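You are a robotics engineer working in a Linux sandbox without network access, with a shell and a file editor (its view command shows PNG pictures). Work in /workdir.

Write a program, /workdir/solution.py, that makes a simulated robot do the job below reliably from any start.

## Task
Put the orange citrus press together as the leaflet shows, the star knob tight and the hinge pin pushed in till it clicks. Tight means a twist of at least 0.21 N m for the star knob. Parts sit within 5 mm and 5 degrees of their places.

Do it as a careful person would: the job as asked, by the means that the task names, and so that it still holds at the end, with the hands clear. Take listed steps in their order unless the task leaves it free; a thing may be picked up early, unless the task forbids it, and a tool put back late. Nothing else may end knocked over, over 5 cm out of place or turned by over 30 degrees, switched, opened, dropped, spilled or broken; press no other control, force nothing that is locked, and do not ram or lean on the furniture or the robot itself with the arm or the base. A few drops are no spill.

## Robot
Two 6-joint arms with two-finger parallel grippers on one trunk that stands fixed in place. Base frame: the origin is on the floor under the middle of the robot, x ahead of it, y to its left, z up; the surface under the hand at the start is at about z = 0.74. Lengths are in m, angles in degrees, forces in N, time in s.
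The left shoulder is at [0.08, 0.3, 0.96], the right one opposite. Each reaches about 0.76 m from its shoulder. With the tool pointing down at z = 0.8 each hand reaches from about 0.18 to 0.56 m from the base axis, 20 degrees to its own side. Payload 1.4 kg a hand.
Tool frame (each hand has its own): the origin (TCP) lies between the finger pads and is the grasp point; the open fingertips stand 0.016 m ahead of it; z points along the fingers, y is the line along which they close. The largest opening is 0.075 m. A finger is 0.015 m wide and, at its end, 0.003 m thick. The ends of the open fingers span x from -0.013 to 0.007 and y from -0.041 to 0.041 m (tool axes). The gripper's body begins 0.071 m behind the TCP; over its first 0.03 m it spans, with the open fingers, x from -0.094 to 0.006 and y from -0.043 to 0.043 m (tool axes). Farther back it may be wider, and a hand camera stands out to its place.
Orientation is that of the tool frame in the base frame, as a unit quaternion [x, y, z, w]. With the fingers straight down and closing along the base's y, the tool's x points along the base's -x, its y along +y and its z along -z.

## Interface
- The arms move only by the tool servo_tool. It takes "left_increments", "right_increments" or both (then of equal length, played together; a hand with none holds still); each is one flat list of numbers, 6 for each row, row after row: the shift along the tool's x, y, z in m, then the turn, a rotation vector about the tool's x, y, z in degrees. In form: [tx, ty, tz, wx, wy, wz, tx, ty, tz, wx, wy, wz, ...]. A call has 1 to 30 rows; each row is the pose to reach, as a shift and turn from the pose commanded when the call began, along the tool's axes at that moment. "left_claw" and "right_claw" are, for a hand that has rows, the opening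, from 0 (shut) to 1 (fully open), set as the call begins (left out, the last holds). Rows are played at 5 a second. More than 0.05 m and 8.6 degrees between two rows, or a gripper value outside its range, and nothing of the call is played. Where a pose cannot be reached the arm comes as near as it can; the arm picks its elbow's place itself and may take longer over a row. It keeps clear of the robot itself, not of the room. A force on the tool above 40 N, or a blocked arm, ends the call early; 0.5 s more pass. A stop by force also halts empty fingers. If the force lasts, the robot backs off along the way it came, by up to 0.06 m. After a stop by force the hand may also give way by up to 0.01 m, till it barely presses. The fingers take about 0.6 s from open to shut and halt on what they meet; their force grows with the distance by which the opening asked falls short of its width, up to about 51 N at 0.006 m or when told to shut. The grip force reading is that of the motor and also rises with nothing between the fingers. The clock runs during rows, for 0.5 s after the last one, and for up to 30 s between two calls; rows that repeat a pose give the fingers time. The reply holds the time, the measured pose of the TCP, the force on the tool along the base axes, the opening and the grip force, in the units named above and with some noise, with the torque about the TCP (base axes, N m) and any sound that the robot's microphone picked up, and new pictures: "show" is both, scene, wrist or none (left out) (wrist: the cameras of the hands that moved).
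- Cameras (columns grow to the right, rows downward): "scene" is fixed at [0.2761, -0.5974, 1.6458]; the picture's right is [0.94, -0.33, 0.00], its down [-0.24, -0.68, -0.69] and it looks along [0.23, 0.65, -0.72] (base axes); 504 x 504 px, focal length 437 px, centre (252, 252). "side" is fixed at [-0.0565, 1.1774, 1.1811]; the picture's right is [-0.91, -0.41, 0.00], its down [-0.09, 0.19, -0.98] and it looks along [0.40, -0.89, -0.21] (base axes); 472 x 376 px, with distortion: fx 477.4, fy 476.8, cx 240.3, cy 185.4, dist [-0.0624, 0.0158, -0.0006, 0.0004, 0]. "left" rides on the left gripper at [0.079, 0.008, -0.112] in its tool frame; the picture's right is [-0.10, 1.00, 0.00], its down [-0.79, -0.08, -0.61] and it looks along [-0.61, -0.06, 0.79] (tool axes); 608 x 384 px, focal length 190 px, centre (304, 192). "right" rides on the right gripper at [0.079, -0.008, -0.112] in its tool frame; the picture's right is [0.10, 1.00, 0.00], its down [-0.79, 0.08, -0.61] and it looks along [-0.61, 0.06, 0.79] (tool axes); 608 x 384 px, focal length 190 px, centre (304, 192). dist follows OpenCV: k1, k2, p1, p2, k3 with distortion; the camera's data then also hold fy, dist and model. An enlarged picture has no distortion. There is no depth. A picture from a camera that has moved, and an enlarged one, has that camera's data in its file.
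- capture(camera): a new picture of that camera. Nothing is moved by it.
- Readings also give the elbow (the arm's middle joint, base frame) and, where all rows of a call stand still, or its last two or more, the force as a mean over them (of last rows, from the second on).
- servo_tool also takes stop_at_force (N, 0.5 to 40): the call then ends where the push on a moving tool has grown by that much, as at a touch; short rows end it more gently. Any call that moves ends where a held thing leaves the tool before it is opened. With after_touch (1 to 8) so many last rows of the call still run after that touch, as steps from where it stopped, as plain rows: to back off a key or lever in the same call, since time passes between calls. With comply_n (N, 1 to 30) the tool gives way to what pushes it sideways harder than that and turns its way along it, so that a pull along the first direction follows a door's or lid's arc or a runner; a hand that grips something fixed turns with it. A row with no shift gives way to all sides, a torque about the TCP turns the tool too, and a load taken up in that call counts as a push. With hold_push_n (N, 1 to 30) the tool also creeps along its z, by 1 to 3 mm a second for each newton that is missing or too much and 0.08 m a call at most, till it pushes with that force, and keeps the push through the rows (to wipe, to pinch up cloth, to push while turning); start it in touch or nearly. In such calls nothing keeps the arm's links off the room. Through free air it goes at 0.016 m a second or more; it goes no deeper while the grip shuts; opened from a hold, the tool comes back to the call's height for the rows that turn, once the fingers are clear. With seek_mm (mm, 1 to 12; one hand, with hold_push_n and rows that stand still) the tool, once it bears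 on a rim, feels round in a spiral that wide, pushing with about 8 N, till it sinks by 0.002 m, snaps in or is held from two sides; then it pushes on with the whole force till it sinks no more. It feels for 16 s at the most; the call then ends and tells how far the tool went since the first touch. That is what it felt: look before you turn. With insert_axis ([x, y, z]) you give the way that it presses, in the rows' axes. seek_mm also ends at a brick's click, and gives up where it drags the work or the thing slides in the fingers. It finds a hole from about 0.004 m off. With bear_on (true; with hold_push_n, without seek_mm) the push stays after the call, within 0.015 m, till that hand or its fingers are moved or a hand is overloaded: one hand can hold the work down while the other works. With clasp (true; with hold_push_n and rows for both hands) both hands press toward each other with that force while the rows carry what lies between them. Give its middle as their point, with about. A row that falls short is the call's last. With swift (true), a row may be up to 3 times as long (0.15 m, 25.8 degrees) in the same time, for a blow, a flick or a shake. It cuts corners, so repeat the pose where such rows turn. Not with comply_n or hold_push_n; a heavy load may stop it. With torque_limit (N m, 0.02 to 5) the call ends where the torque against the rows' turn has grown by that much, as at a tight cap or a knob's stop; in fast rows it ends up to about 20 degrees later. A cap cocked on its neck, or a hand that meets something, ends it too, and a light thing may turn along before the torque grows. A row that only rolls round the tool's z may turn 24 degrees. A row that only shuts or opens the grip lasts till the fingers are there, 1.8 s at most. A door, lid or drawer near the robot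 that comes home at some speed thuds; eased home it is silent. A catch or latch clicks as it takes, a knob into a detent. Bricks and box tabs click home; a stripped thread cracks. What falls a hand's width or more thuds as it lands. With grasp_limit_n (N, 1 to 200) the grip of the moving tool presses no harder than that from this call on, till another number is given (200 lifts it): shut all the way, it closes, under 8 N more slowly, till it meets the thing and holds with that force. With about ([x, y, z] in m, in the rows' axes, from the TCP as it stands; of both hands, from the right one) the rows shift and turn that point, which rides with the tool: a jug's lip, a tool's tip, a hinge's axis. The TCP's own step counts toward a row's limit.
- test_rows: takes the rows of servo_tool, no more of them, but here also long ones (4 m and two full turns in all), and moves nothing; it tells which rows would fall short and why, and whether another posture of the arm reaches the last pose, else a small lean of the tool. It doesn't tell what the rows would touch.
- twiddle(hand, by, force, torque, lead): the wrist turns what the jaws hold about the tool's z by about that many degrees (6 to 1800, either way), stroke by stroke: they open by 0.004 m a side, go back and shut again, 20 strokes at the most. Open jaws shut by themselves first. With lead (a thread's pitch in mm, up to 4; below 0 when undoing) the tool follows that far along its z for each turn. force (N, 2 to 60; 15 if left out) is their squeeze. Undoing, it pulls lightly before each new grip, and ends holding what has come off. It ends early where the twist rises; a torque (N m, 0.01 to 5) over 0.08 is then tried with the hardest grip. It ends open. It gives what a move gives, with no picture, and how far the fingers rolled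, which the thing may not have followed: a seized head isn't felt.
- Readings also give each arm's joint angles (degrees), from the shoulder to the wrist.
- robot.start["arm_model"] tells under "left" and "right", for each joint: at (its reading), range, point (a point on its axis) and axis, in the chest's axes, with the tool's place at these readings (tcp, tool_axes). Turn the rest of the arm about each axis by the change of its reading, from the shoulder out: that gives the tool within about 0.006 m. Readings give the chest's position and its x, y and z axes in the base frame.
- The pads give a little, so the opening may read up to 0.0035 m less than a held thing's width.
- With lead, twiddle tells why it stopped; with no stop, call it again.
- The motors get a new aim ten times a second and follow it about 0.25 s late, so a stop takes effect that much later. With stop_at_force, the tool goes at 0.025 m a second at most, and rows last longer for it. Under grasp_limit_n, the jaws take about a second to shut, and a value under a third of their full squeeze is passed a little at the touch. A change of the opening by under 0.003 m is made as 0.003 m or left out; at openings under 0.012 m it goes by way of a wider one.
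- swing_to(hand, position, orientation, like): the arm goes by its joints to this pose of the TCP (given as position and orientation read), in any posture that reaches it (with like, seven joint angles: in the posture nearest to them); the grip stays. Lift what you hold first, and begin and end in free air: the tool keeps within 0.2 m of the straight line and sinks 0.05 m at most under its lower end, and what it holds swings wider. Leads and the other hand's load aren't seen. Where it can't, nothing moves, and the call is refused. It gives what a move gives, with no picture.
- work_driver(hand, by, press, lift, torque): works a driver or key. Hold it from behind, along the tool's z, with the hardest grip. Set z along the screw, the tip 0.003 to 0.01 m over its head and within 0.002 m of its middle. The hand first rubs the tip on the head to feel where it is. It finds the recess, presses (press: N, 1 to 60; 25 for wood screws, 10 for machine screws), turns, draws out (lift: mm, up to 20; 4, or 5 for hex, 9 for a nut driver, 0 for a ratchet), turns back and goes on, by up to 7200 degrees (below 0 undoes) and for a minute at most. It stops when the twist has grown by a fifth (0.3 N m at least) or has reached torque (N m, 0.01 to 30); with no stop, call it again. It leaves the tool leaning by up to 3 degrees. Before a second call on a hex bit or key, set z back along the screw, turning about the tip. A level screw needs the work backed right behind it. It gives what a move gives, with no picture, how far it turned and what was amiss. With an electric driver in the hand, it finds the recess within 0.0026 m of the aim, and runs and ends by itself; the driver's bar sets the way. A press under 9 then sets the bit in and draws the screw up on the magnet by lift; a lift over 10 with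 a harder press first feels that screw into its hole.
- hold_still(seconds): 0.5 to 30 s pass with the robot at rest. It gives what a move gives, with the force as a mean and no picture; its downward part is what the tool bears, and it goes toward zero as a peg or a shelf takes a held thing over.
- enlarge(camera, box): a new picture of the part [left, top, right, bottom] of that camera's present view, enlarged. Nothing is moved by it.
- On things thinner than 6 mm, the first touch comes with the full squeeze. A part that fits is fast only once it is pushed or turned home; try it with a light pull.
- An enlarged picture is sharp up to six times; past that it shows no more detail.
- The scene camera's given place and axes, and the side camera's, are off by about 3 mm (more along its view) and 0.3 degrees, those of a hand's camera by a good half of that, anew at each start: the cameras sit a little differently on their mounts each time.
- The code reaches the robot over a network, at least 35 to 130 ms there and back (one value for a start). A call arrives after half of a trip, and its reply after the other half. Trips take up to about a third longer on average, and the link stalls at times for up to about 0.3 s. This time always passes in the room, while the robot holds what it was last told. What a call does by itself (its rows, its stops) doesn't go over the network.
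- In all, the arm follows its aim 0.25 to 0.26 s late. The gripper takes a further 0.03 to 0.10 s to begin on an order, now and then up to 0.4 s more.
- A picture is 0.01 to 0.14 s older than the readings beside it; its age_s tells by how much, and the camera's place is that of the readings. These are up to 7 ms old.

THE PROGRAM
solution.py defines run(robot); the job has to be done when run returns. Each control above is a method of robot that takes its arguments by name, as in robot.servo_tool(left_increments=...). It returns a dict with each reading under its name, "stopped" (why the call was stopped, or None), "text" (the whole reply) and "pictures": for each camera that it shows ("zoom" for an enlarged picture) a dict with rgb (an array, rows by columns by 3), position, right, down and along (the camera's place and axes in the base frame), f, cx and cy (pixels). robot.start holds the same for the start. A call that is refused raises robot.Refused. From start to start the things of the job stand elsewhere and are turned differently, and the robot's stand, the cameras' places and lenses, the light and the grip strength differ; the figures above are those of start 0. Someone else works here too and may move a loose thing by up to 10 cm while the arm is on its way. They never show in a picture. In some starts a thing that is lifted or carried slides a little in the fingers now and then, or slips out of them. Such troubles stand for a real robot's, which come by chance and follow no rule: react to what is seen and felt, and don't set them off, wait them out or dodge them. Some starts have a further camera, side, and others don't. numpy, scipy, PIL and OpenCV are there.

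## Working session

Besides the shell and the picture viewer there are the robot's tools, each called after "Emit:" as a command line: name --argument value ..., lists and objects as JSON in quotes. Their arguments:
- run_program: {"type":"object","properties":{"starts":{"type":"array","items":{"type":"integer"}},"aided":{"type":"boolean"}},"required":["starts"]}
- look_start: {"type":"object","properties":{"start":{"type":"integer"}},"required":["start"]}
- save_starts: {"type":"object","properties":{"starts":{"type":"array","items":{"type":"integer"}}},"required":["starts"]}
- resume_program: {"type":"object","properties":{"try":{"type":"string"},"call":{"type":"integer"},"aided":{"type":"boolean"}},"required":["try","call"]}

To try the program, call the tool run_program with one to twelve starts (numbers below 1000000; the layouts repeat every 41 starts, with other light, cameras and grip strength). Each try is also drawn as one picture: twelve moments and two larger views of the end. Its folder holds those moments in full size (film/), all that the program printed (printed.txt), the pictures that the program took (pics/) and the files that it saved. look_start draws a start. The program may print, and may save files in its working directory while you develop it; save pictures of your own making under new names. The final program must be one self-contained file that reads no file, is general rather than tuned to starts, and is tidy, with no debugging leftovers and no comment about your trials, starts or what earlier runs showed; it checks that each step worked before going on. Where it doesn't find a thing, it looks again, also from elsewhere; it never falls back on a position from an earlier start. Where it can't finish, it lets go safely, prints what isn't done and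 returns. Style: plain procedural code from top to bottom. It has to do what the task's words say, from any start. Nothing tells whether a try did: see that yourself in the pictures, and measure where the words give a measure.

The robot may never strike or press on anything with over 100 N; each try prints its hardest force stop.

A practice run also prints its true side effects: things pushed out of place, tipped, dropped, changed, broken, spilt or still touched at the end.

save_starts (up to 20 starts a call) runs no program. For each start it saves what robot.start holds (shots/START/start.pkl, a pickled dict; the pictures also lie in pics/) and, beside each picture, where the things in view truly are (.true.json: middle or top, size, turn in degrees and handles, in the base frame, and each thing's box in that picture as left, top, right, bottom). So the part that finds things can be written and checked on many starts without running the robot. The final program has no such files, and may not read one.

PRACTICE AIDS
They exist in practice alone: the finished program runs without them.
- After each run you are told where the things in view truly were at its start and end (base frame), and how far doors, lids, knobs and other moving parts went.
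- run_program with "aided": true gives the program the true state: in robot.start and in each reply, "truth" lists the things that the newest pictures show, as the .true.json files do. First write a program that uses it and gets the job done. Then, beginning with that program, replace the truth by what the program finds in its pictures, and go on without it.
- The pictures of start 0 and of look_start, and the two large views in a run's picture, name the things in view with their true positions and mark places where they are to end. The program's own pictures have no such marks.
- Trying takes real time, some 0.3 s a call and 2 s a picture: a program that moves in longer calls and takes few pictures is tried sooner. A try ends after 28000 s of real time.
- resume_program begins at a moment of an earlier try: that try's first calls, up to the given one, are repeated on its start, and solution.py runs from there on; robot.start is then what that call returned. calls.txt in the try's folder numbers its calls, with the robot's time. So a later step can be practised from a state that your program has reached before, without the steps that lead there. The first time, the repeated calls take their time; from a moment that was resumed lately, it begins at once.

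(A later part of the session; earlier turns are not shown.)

Emit:
run_program --starts '[435,439,481,483,484,488,489,490,476,480,463,474]'

```text
start 435: the program ran to its end; ended at 765 s after 584 calls; force stops 0; side effects: none; picture: runs/037_start435/film.png
truly, at the start (base frame, m): citrus press stand middle [0.529, 0.165, 0.85], turned -90.0 degrees; ring arm middle [0.443, -0.076, 0.767], turned -89.0 degrees; juice funnel middle [0.575, -0.286, 0.774], turned 116.0 degrees; reamer cone middle [0.379, -0.315, 0.769], turned 175.0 degrees; fork head middle [0.347, -0.016, 0.767], turned -89.0 degrees; press lever middle [0.597, -0.099, 0.786], turned 103.0 degrees; star knob middle [0.343, -0.17, 0.76], turned 135.0 degrees; hinge pin middle [0.343, -0.104, 0.759], turned -89.0 degrees; parts board middle [0.459, -0.147, 0.744], turned -89.0 degrees; dried pineapple packet middle [0.35, 0.305, 0.753], turned -82.0 degrees; vent cap middle [0.47, -0.375, 0.75], turned -90.0 degrees; candied ginger tin middle [0.46, 0.308, 0.753], turned -105.0 degrees; filler cap middle [0.33, 0.39, 0.749], turned -90.0 degrees; chard marker middle [0.415, 0.425, 0.775], turned -90.0 degrees
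truly, at the end (base frame, m): citrus press stand middle [0.365, 0.148, 0.85], turned -2.0 degrees; ring arm middle [0.366, 0.148, 0.87], turned -2.0 degrees; juice funnel middle [0.393, 0.148, 0.857], turned 167.0 degrees; reamer cone middle [0.394, 0.149, 0.887], turned -47.0 degrees; fork head middle [0.32, 0.15, 0.93], turned -2.0 degrees; press lever middle [0.427, 0.147, 0.906], turned -2.0 degrees; star knob middle [0.307, 0.15, 0.959], turned 154.0 degrees; hinge pin middle [0.338, 0.142, 0.933], turned -2.0 degrees

start 439: the program ran to its end; ended at 681 s after 468 calls; force stops 0; side effects: none; picture: runs/037_start439/film.png
truly, at the start (base frame, m): citrus press stand middle [0.414, 0.209, 0.85], turned -107.0 degrees; ring arm middle [0.445, -0.019, 0.767], turned -90.0 degrees; juice funnel middle [0.55, -0.21, 0.774], turned -90.0 degrees; reamer cone middle [0.43, -0.18, 0.769], turned -90.0 degrees; fork head middle [0.35, 0.043, 0.767], turned -90.0 degrees; press lever middle [0.587, -0.003, 0.786], turned 105.0 degrees; star knob middle [0.333, -0.099, 0.76], turned -156.0 degrees; hinge pin middle [0.345, -0.045, 0.759], turned -90.0 degrees; drying tray middle [0.372, -0.49, 0.756], turned -90.0 degrees; dried pineapple packet middle [0.35, 0.355, 0.753], turned -82.0 degrees; vent cap middle [0.47, -0.325, 0.75], turned -90.0 degrees; candied ginger tin middle [0.46, 0.358, 0.753], turned -105.0 degrees; parts board middle [0.46, -0.09, 0.744], turned -90.0 degrees; drying tray middle [0.567, -0.49, 0.756], turned -90.0 degrees; filler cap middle [0.33, 0.44, 0.749], turned -90.0 degrees; dryer lid middle [0.368, -0.76, 0.758], turned -90.0 degrees
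truly, at the end (base frame, m): citrus press stand middle [0.373, 0.208, 0.85], turned 0.0 degrees; ring arm middle [0.373, 0.208, 0.87], turned 0.0 degrees; juice funnel middle [0.4, 0.209, 0.857], turned -32.0 degrees; reamer cone middle [0.401, 0.209, 0.887], turned -30.0 degrees; fork head middle [0.327, 0.208, 0.93], turned 0.0 degrees; press lever middle [0.434, 0.207, 0.906], turned -1.0 degrees; star knob middle [0.315, 0.208, 0.959], turned -138.0 degrees; hinge pin middle [0.345, 0.201, 0.933], turned 0.0 degrees; level float middle [0.325, 0.515, 0.781], turned -90.0 degrees; filler cap middle [0.33, 0.44, 0.749], turned -90.0 degrees

start 481: the program ran to its end; ended at 787 s after 528 calls; force stops 0; side effects: none; picture: runs/037_start481/film.png
truly, at the start (base frame, m): citrus press stand middle [0.435, 0.21, 0.85], turned -95.0 degrees; ring arm middle [0.476, -0.024, 0.767], turned -90.0 degrees; juice funnel middle [0.615, -0.226, 0.774], turned -162.0 degrees; reamer cone middle [0.474, -0.188, 0.769], turned -84.0 degrees; fork head middle [0.381, 0.038, 0.767], turned -90.0 degrees; press lever middle [0.618, -0.012, 0.786], turned -73.0 degrees; star knob middle [0.38, -0.214, 0.76], turned -163.0 degrees; hinge pin middle [0.375, -0.05, 0.759], turned -90.0 degrees; parts board middle [0.49, -0.096, 0.744], turned -90.0 degrees; dried pineapple packet middle [0.35, 0.355, 0.753], turned -82.0 degrees; vent cap middle [0.47, -0.325, 0.75], turned -90.0 degrees; candied ginger tin middle [0.46, 0.358, 0.753], turned -105.0 degrees; filler cap middle [0.33, 0.44, 0.749], turned -90.0 degrees; chard marker middle [0.415, 0.475, 0.775], turned -90.0 degrees; berry bar middle [0.565, 0.35, 0.75], turned -96.0 degrees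; kale marker middle [0.465, 0.475, 0.775], turned -90.0 degrees
truly, at the end (base frame, m): citrus press stand middle [0.406, 0.199, 0.85], turned -2.0 degrees; ring arm middle [0.407, 0.199, 0.87], turned -2.0 degrees; juice funnel middle [0.433, 0.199, 0.857], turned -117.0 degrees; reamer cone middle [0.434, 0.199, 0.887], turned -90.0 degrees; fork head middle [0.36, 0.2, 0.93], turned -2.0 degrees; press lever middle [0.467, 0.197, 0.906], turned -2.0 degrees; star knob middle [0.348, 0.201, 0.959], turned 100.0 degrees; hinge pin middle [0.378, 0.192, 0.933], turned -2.0 degrees; level float middle [0.325, 0.515, 0.781], turned -90.0 degrees; filler cap middle [0.33, 0.44, 0.749], turned -90.0 degrees

start 483: the program ran to its end; ended at 792 s after 575 calls; force stops 0; side effects: none; picture: runs/037_start483/film.png
truly, at the start (base frame, m): citrus press stand middle [0.444, 0.3, 0.85], turned 177.0 degrees; ring arm middle [0.482, 0.049, 0.767], turned -94.0 degrees; juice funnel middle [0.653, -0.161, 0.769], turned -105.0 degrees; reamer cone middle [0.462, -0.088, 0.769], turned 73.0 degrees; fork head middle [0.392, 0.117, 0.767], turned -94.0 degrees; press lever middle [0.655, 0.058, 0.785], turned -109.0 degrees; star knob middle [0.361, -0.154, 0.76], turned -130.0 degrees; hinge pin middle [0.381, 0.03, 0.759], turned -94.0 degrees; drying tray middle [0.422, -0.44, 0.756], turned -90.0 degrees; dried pineapple packet middle [0.4, 0.405, 0.753], turned -82.0 degrees; vent cap middle [0.52, -0.275, 0.75], turned -90.0 degrees; parts board middle [0.492, -0.023, 0.744], turned -94.0 degrees; dryer lid middle [0.418, -0.71, 0.758], turned -90.0 degrees; candied ginger tin middle [0.51, 0.408, 0.753], turned -105.0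 degrees; drying tray middle [0.617, -0.44, 0.756], turned -90.0 degrees; filler cap middle [0.38, 0.49, 0.749], turned -90.0 degrees
truly, at the end (base frame, m): citrus press stand middle [0.403, 0.284, 0.85], turned 0.0 degrees; ring arm middle [0.404, 0.284, 0.87], turned 0.0 degrees; juice funnel middle [0.43, 0.283, 0.857], turned -44.0 degrees; reamer cone middle [0.432, 0.284, 0.887], turned -166.0 degrees; fork head middle [0.358, 0.283, 0.93], turned 0.0 degrees; press lever middle [0.465, 0.284, 0.906], turned 0.0 degrees; star knob middle [0.345, 0.283, 0.959], turned -123.0 degrees; hinge pin middle [0.375, 0.276, 0.933], turned 0.0 degrees

start 484: the program ran to its end; ended at 801 s after 526 calls; force stops 0; side effects: none; picture: runs/037_start484/film.png
truly, at the start (base frame, m): citrus press stand middle [0.518, 0.154, 0.85], turned -4.0 degrees; ring arm middle [0.502, -0.039, 0.767], turned -88.0 degrees; juice funnel middle [0.643, -0.32, 0.769], turned -107.0 degrees; reamer cone middle [0.492, -0.201, 0.769], turned -88.0 degrees; fork head middle [0.405, 0.019, 0.767], turned -88.0 degrees; press lever middle [0.618, -0.052, 0.786], turned -88.0 degrees; star knob middle [0.387, -0.229, 0.76], turned 150.0 degrees; hinge pin middle [0.403, -0.069, 0.759], turned -88.0 degrees; dried pineapple packet middle [0.4, 0.305, 0.753], turned -82.0 degrees; parts board middle [0.519, -0.11, 0.744], turned -88.0 degrees; vent cap middle [0.52, -0.375, 0.75], turned -90.0 degrees; candied ginger tin middle [0.51, 0.308, 0.753], turned -105.0 degrees; filler cap middle [0.38, 0.39, 0.749], turned -90.0 degrees; chard marker middle [0.465, 0.425, 0.775], turned -90.0 degrees; drying tray middle [0.422, -0.54, 0.756], turned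 -90.0 degrees; level float middle [0.375, 0.465, 0.781], turned -90.0 degrees
truly, at the end (base frame, m): citrus press stand middle [0.392, 0.183, 0.85], turned 1.0 degrees; ring arm middle [0.393, 0.183, 0.87], turned 1.0 degrees; juice funnel middle [0.419, 0.185, 0.857], turned -27.0 degrees; reamer cone middle [0.42, 0.186, 0.887], turned -13.0 degrees; fork head middle [0.347, 0.182, 0.93], turned 1.0 degrees; press lever middle [0.454, 0.184, 0.906], turned 1.0 degrees; star knob middle [0.334, 0.182, 0.959], turned 37.0 degrees; hinge pin middle [0.365, 0.175, 0.933], turned 1.0 degrees

start 488: the program ran to its end; ended at 764 s after 504 calls; force stops 0; side effects: none; picture: runs/037_start488/film.png
truly, at the start (base frame, m): citrus press stand middle [0.454, 0.163, 0.85], turned 2.0 degrees; ring arm middle [0.466, -0.06, 0.767], turned -85.0 degrees; juice funnel middle [0.61, -0.299, 0.774], turned 95.0 degrees; reamer cone middle [0.448, -0.279, 0.769], turned 116.0 degrees; fork head middle [0.366, -0.007, 0.767], turned -85.0 degrees; press lever middle [0.659, -0.017, 0.775], turned -65.0 degrees; star knob middle [0.406, -0.18, 0.76], turned 5.0 degrees; hinge pin middle [0.369, -0.095, 0.759], turned -85.0 degrees; parts board middle [0.487, -0.13, 0.744], turned -85.0 degrees; dried pineapple packet middle [0.4, 0.305, 0.753], turned -82.0 degrees; candied ginger tin middle [0.51, 0.308, 0.753], turned -105.0 degrees; filler cap middle [0.38, 0.39, 0.749], turned -90.0 degrees; vent cap middle [0.52, -0.375, 0.75], turned -90.0 degrees; chard marker middle [0.465, 0.425, 0.775], turned -90.0 degrees; level float middle [0.375, 0.465, 0.781], turned -90.0 degrees; kale marker middle [0.515, 0.425, 0.775], turned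 -90.0 degrees
truly, at the end (base frame, m): citrus press stand middle [0.378, 0.134, 0.85], turned 1.0 degrees; ring arm middle [0.378, 0.135, 0.87], turned 1.0 degrees; juice funnel middle [0.404, 0.136, 0.857], turned 142.0 degrees; reamer cone middle [0.406, 0.136, 0.887], turned -135.0 degrees; fork head middle [0.332, 0.134, 0.93], turned 1.0 degrees; press lever middle [0.439, 0.135, 0.906], turned 1.0 degrees; star knob middle [0.32, 0.134, 0.959], turned -91.0 degrees; hinge pin middle [0.35, 0.127, 0.933], turned 1.0 degrees

start 489: the program ran to its end; ended at 859 s after 627 calls; force stops 0; side effects: none; picture: runs/037_start489/film.png
truly, at the start (base frame, m): citrus press stand middle [0.365, 0.263, 0.85], turned -162.0 degrees; ring arm middle [0.422, 0.049, 0.767], turned -88.0 degrees; juice funnel middle [0.567, -0.141, 0.774], turned -21.0 degrees; reamer cone middle [0.376, -0.166, 0.769], turned -107.0 degrees; fork head middle [0.325, 0.107, 0.767], turned -88.0 degrees; press lever middle [0.538, 0.037, 0.786], turned -88.0 degrees; star knob middle [0.399, -0.071, 0.76], turned -154.0 degrees; hinge pin middle [0.323, 0.019, 0.759], turned -88.0 degrees; drying tray middle [0.322, -0.44, 0.756], turned -90.0 degrees; vent cap middle [0.42, -0.275, 0.75], turned -90.0 degrees; drying tray middle [0.517, -0.44, 0.756], turned -90.0 degrees; dried pineapple packet middle [0.3, 0.405, 0.753], turned -82.0 degrees; parts board middle [0.44, -0.022, 0.744], turned -88.0 degrees; dryer lid middle [0.318, -0.71, 0.758], turned -90.0 degrees; candied ginger tin middle [0.41, 0.408, 0.753], turned -105.0 degrees; filler cap middle [0.28, 0.49, 0.749], turned -90.0 degrees
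truly, at the end (base frame, m): citrus press stand middle [0.364, 0.27, 0.85], turned 2.0 degrees; ring arm middle [0.365, 0.27, 0.87], turned 2.0 degrees; juice funnel middle [0.391, 0.271, 0.857], turned 24.0 degrees; reamer cone middle [0.393, 0.272, 0.887], turned 16.0 degrees; fork head middle [0.318, 0.269, 0.93], turned 2.0 degrees; press lever middle [0.426, 0.273, 0.906], turned 2.0 degrees; star knob middle [0.306, 0.268, 0.959], turned -124.0 degrees; hinge pin middle [0.336, 0.262, 0.933], turned 2.0 degrees; filler cap middle [0.28, 0.49, 0.749], turned -90.0 degrees; level float middle [0.275, 0.565, 0.781], turned -90.0 degrees; dried pineapple packet middle [0.3, 0.405, 0.753], turned -82.0 degrees; drying tray middle [0.322, -0.44, 0.756], turned -90.0 degrees

start 490: the program ran to its end; ended at 809 s after 545 calls; force stops 0; side effects: none; picture: runs/037_start490/film.png
truly, at the start (base frame, m): citrus press stand middle [0.451, 0.189, 0.85], turned 173.0 degrees; ring arm middle [0.467, -0.064, 0.767], turned -94.0 degrees; juice funnel middle [0.607, -0.301, 0.774], turned -19.0 degrees; reamer cone middle [0.439, -0.224, 0.769], turned -94.0 degrees; fork head middle [0.377, 0.005, 0.767], turned -94.0 degrees; press lever middle [0.58, -0.089, 0.786], turned -94.0 degrees; star knob middle [0.362, -0.211, 0.76], turned 160.0 degrees; hinge pin middle [0.365, -0.083, 0.759], turned -94.0 degrees; dried pineapple packet middle [0.35, 0.305, 0.753], turned -82.0 degrees; candied ginger tin middle [0.46, 0.308, 0.753], turned -105.0 degrees; parts board middle [0.476, -0.136, 0.744], turned -94.0 degrees; filler cap middle [0.33, 0.39, 0.749], turned -90.0 degrees; berry bar middle [0.565, 0.3, 0.75], turned -96.0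 degrees; chard marker middle [0.415, 0.425, 0.775], turned -90.0 degrees; kale marker middle [0.465, 0.425, 0.775], turned -90.0 degrees; lamp post middle [0.581, 0.398, 0.835], turned -90.0 degrees
truly, at the end (base frame, m): citrus press stand middle [0.395, 0.165, 0.85], turned 2.0 degrees; ring arm middle [0.396, 0.166, 0.87], turned 2.0 degrees; juice funnel middle [0.423, 0.167, 0.857], turned 21.0 degrees; reamer cone middle [0.425, 0.168, 0.887], turned 1.0 degrees; fork head middle [0.35, 0.164, 0.93], turned 2.0 degrees; press lever middle [0.457, 0.167, 0.906], turned 1.0 degrees; star knob middle [0.337, 0.164, 0.959], turned -143.0 degrees; hinge pin middle [0.368, 0.157, 0.933], turned 2.0 degrees; level float middle [0.325, 0.465, 0.781], turned -90.0 degrees

start 476: the program ran to its end; ended at 919 s after 696 calls; force stops 0; side effects: none; picture: runs/037_start476/film.png
truly, at the start (base frame, m): citrus press stand middle [0.529, 0.165, 0.85], turned -90.0 degrees; ring arm middle [0.443, -0.076, 0.767], turned -89.0 degrees; juice funnel middle [0.575, -0.286, 0.774], turned 116.0 degrees; reamer cone middle [0.379, -0.315, 0.769], turned 175.0 degrees; fork head middle [0.347, -0.016, 0.767], turned -89.0 degrees; press lever middle [0.597, -0.099, 0.786], turned 103.0 degrees; star knob middle [0.343, -0.17, 0.76], turned 135.0 degrees; hinge pin middle [0.343, -0.104, 0.759], turned -89.0 degrees; parts board middle [0.459, -0.147, 0.744], turned -89.0 degrees; dried pineapple packet middle [0.35, 0.305, 0.753], turned -82.0 degrees; candied ginger tin middle [0.46, 0.308, 0.753], turned -105.0 degrees; filler cap middle [0.33, 0.39, 0.749], turned -90.0 degrees; chard marker middle [0.415, 0.425, 0.775],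 turned -90.0 degrees; vent cap middle [0.47, -0.375, 0.75], turned -90.0 degrees; berry bar middle [0.565, 0.3, 0.75], turned -96.0 degrees; kale marker middle [0.465, 0.425, 0.775], turned -90.0 degrees
truly, at the end (base frame, m): citrus press stand middle [0.364, 0.15, 0.85], turned -1.0 degrees; ring arm middle [0.365, 0.15, 0.87], turned -1.0 degrees; juice funnel middle [0.391, 0.151, 0.857], turned 172.0 degrees; reamer cone middle [0.392, 0.15, 0.887], turned 178.0 degrees; fork head middle [0.319, 0.151, 0.93], turned -1.0 degrees; press lever middle [0.426, 0.148, 0.906], turned -1.0 degrees; star knob middle [0.306, 0.151, 0.959], turned 151.0 degrees; hinge pin middle [0.337, 0.143, 0.933], turned -1.0 degrees

start 480: the program ran to its end; ended at 725 s after 510 calls; force stops 0; side effects: none; picture: runs/037_start480/film.png
truly, at the start (base frame, m): citrus press stand middle [0.414, 0.209, 0.85], turned -107.0 degrees; ring arm middle [0.445, -0.019, 0.767], turned -90.0 degrees; juice funnel middle [0.55, -0.21, 0.774], turned -90.0 degrees; reamer cone middle [0.43, -0.18, 0.769], turned -90.0 degrees; fork head middle [0.35, 0.043, 0.767], turned -90.0 degrees; press lever middle [0.587, -0.002, 0.786], turned 105.0 degrees; star knob middle [0.333, -0.099, 0.76], turned -156.0 degrees; hinge pin middle [0.345, -0.045, 0.759], turned -90.0 degrees; drying tray middle [0.372, -0.49, 0.756], turned -90.0 degrees; dried pineapple packet middle [0.35, 0.355, 0.753], turned -82.0 degrees; vent cap middle [0.47, -0.325, 0.75], turned -90.0 degrees; candied ginger tin middle [0.46, 0.358, 0.753], turned -105.0 degrees; filler cap middle [0.33, 0.44, 0.749], turned -90.0 degrees; drying tray middle [0.567, -0.49, 0.756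], turned -90.0 degrees; parts board middle [0.46, -0.09, 0.744], turned -90.0 degrees; chard marker middle [0.415, 0.475, 0.775], turned -90.0 degrees
truly, at the end (base frame, m): citrus press stand middle [0.376, 0.202, 0.85], turned -1.0 degrees; ring arm middle [0.377, 0.203, 0.87], turned -1.0 degrees; juice funnel middle [0.403, 0.203, 0.857], turned -27.0 degrees; reamer cone middle [0.405, 0.203, 0.887], turned 14.0 degrees; fork head middle [0.331, 0.203, 0.93], turned -2.0 degrees; press lever middle [0.438, 0.201, 0.906], turned -1.0 degrees; star knob middle [0.319, 0.204, 0.959], turned 27.0 degrees; hinge pin middle [0.349, 0.195, 0.933], turned -2.0 degrees

start 463: the program ran to its end; ended at 939 s after 652 calls; force stops 0; side effects: none; picture: runs/037_start463/film.png
truly, at the start (base frame, m): citrus press stand middle [0.467, 0.256, 0.85], turned -93.0 degrees; ring arm middle [0.492, 0.031, 0.767], turned -92.0 degrees; juice funnel middle [0.644, -0.187, 0.774], turned 155.0 degrees; reamer cone middle [0.502, -0.142, 0.769], turned -90.0 degrees; fork head middle [0.4, 0.096, 0.767], turned -92.0 degrees; press lever middle [0.607, 0.011, 0.786], turned -92.0 degrees; star knob middle [0.319, -0.133, 0.754], turned -84.0 degrees; hinge pin middle [0.391, 0.009, 0.759], turned -92.0 degrees; drying tray middle [0.422, -0.44, 0.756], turned -90.0 degrees; dried pineapple packet middle [0.4, 0.405, 0.753], turned -82.0 degrees; candied ginger tin middle [0.51, 0.408, 0.753], turned -105.0 degrees; filler cap middle [0.38, 0.49, 0.749], turned -90.0 degrees; vent cap middle [0.52, -0.275, 0.75], turned -90.0 degrees; chard marker middle [0.465, 0.525, 0.775], turned -90.0 degrees; dryer lid middle [0.418, -0.71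, 0.758], turned -90.0 degrees; parts board middle [0.504, -0.041, 0.744], turned -92.0 degrees
truly, at the end (base frame, m): citrus press stand middle [0.406, 0.251, 0.85], turned -2.0 degrees; ring arm middle [0.406, 0.251, 0.87], turned -2.0 degrees; juice funnel middle [0.432, 0.251, 0.857], turned -150.0 degrees; reamer cone middle [0.433, 0.252, 0.887], turned 14.0 degrees; fork head middle [0.36, 0.253, 0.93], turned -2.0 degrees; press lever middle [0.467, 0.251, 0.906], turned -1.0 degrees; star knob middle [0.348, 0.253, 0.959], turned -123.0 degrees; hinge pin middle [0.378, 0.245, 0.933], turned -2.0 degrees

start 474: the program ran to its end; ended at 961 s after 564 calls; force stops 0; side effects: none; picture: runs/037_start474/film.png
truly, at the start (base frame, m): citrus press stand middle [0.397, 0.166, 0.85], turned -88.0 degrees; ring arm middle [0.336, -0.063, 0.767], turned -91.0 degrees; juice funnel middle [0.47, -0.256, 0.774], turned 115.0 degrees; reamer cone middle [0.238, -0.292, 0.769], turned -79.0 degrees; fork head middle [0.242, -0.001, 0.767], turned -91.0 degrees; press lever middle [0.483, -0.065, 0.786], turned -90.0 degrees; star knob middle [0.17, -0.174, 0.754], turned 95.0 degrees; hinge pin middle [0.236, -0.088, 0.759], turned -91.0 degrees; parts board middle [0.35, -0.134, 0.744], turned -91.0 degrees; candied ginger tin middle [0.36, 0.308, 0.753], turned -105.0 degrees; dried pineapple packet middle [0.25, 0.305, 0.753], turned -82.0 degrees; berry bar middle [0.465, 0.3, 0.75], turned -96.0 degrees; vent cap middle [0.37, -0.375, 0.75], turned -90.0 degrees; lamp post middle [0.481, 0.398, 0.835], turned -90.0 degrees; filler cap middle [0.23, 0.39, 0.749], turned -90.0 degrees; chard marker middle [0.315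, 0.425, 0.775], turned -90.0 degrees
truly, at the end (base frame, m): citrus press stand middle [0.349, 0.162, 0.85], turned -1.0 degrees; ring arm middle [0.35, 0.162, 0.87], turned -1.0 degrees; juice funnel middle [0.377, 0.163, 0.857], turned -170.0 degrees; reamer cone middle [0.378, 0.163, 0.887], turned 28.0 degrees; fork head middle [0.304, 0.163, 0.93], turned -1.0 degrees; press lever middle [0.411, 0.16, 0.906], turned -2.0 degrees; star knob middle [0.291, 0.164, 0.959], turned -145.0 degrees; hinge pin middle [0.321, 0.155, 0.933], turned -1.0 degrees; level float middle [0.225, 0.465, 0.781], turned -90.0 degrees; filler cap middle [0.23, 0.39, 0.749], turned -90.0 degrees; drying tray middle [0.272, -0.54, 0.756], turned -90.0 degrees; dried pineapple packet middle [0.25, 0.305, 0.753], turned -82.0 degrees; chard marker middle [0.315, 0.425, 0.775], turned -90.0 degrees; garden deck middle [0.245, 0.7, 0.751], turned -90.0 degrees
```

```bash
cd /workdir; cp -r src backup/src_037; cat brief.sh; ./brief.sh 037 | cut -c1-220 | head -150
```

```text
#!/bin/bash
# brief.sh RUNNO [starts]: troubles and ends
r=$1; shift
for d in $(if [ $# = 0 ]; then ls -d /workdir/runs/${r}_*; else for s in "$@"; do echo /workdir/runs/${r}_start$s; done; fi); do echo "== $(basename $d)"; grep -v '^  ' $d/log.txt | grep -v '^next_step\|^sits_right\|^line_up\|^lower\|^find(\|^bring\|^slide_in\|^leave\|^move_stand\|^recover\|^survey\|^start_thr' | sed 's/(left /(l /;s/(right /(r /;s/ \.//g;s/^feel_in.*/~/;s/^sway_in.*/s/;s/^take//;s/ w[0-9]*)/)/;s/^put_down.*#/v/;s/ lean/ /;s/TROUBLE the /!!/;s/ is not where it was/ lost/;s/^tighten.*#/tight/;s/) #/)/' | tr '\n' ' ' | cut -c1-1100; echo; done
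== 037_start435
(l stand 10)22 (l stand 10)82 (l ring 30)118 (r funnel 40)156 ~ ~ ~ (r cone 35)247 (l head 0)272 (r knob 0)307 v319 (l knob 0)328 s screw_down(left)355 tight439 (r lever 30)450 v464 (l lever 20)472 s (l pin 10)512 push_t

== 037_start439
(l stand 0)25 (l ring 30)66 (r funnel 50)108 ~ (l cone 40)152 (l head 0)187 (l knob 0)221 s screw_down(left)244 tight324 (r lever 30)335 v349 (l lever 20)358 s (r pin 10)394 v404 (l pin 10)413 push_through(l pin)438 clic

== 037_start463
(l stand 0)33 !!stand lost look_below(left)38 (l stand 0)45 (l ring 30)82 (r funnel 55)122 ~ (l cone 40)177 (l head 10)212 v224 (l head 30)232 (l knob 70)271 v284 (l knob 0)293 s screw_down(left)322 tight403 (r lever 47)

== 037_start474
(l stand 10)24 (l ring 4)59 (r funnel 35)96 ~ (l cone 40)143 (l head 10)177 (r knob 120)221 !!star knob lost look_below(right)225 (r knob 120)242 !!star knob lies otherwise than it seemed look_below(right)246 (r knob 120

== 037_start476
(l stand 10)32 (l stand 10)91 (l ring 30)125 (r funnel 40)165 ~ ~ ~ (r cone 35)271 !!reamer cone has slid so far in the fingers that it cannot be fitted find_in_hand(r cone)299 put_aside(r cone)300 v300 (r cone 45)308 !!

== 037_start480
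(l stand 0)23 (l ring 30)66 (r funnel 45)114 ~ ~ (l cone 40)172 (l head 10)203 v211 (l head 30)219 (l knob 0)248 s screw_down(left)282 tight365 (r lever 30)374 v386 (l lever 20)394 s (l pin 0)429 v439 (l pin 10)448 push_

== 037_start481
(l stand 0)23 (l ring 30)62 !!ring arm lost look_below(left)66 (l ring 30)69 (r funnel 50)118 ~ (l cone 40)174 (l head 10)210 v220 (l head 30)228 (r knob 0)260 v272 (l knob 0)280 s screw_down(left)310 tight389 (l lever 5

== 037_start483
(l stand 20)24 (l stand 0)66 (l ring 30)102 (r funnel 65)138 ~ (l cone 35)196 (l head 10)231 v239 (l head 30)247 (r knob 0)283 v294 (l knob 0)303 s screw_down(left)338 tight417 (l lever 61)429 v439 (l lever 20)448 s (l p

== 037_start484
(l stand 20)27 !!stand lost look_below(left)33 (l stand 10)39 (l ring 30)63 (r funnel 50)107 ~ (r cone 45)153 (r head 30)194 v204 (l head 10)213 (r knob 0)246 v258 (l knob 0)267 s screw_down(left)294 tight374 (r lever 61

== 037_start488
(l stand 30)21 (l ring 30)61 (r funnel 40)95 ~ (r cone 40)136 (r head 30)170 v181 (l head 20)189 (r knob 0)223 v233 (l knob 0)242 s screw_down(left)271 tight347 (r lever 60)358 v372 !!right arm was stopped on its way fin

== 037_start489
(l stand 10)18 (l stand 0)53 (l ring 4)90 (r funnel 55)125 ~ (l cone 30)174 (l head 0)207 (l knob 0)237 s screw_down(left)263 tight342 (l lever 20)353 s s s (l pin 0)414 v424 (l pin 10)432 push_through(l pin)451 s push_t

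== 037_start490
(l stand 10)24 (l stand 0)65 (l ring 30)98 (r funnel 45)136 ~ (r cone 45)178 (l head 0)210 (r knob 0)253 v266 (l knob 0)274 s s screw_down(left)319 tight399 (r lever 45)410 v422 (l lever 20)430 s (r pin 0)467 v476 (l pin
```

```bash
cd /workdir; for d in runs/037_*; do echo "== $d"; tail -n 3 $d/printed.txt | cut -c1-200; grep -c . $d/log.txt; grep -i "TROUBLE" $d/log.txt | cut -c1-140; grep -i "heard\|tighten" $d/log.txt | cut -c1-110 | tail -5; done
```

```text
== runs/037_start435
1252
tighten(left 271.2 507.9) #439
   EXTRA heard snap
== runs/037_start439
1000
tighten(left 261.4 498.1) #324
   EXTRA heard snap
== runs/037_start463
1409
TROUBLE the stand is not where it was
tighten(left 251.5 483.3) #403
   EXTRA heard snap
== runs/037_start474
1387
TROUBLE the star knob is not where it was
TROUBLE the star knob lies otherwise than it seemed
TROUBLE the star knob is not where it was
TROUBLE the star knob is not in the fingers as it was
tighten(left 271.2 507.9) #417
   EXTRA heard snap
== runs/037_start476
1481
TROUBLE the reamer cone has slid so far in the fingers that it cannot be fitted
TROUBLE the reamer cone is not in the fingers as it was
tighten(left 271.2 507.9) #542
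   EXTRA heard snap
== runs/037_start480
1098
tighten(left 261.4 498.1) #365
   EXTRA heard snap
== runs/037_start481
1108
TROUBLE the ring arm is not where it was
tighten(left 261.4 493.2) #389
   EXTRA heard snap
== runs/037_start483
1216
tighten(left 246.6 478.4) #417
   EXTRA heard snap
== runs/037_start484
1097
TROUBLE the stand is not where it was
tighten(left 266.3 503) #374
   EXTRA heard snap
== runs/037_start488
1099
TROUBLE the right arm was stopped on its way
tighten(left 276.2 507.9) #347
   EXTRA heard snap
== runs/037_start489
1463
TROUBLE the hinge pin is not where it was
tighten(left 251.5 483.3) #342
   EXTRA heard snap
== runs/037_start490
1158
tighten(left 271.2 503) #399
   EXTRA heard snap
```

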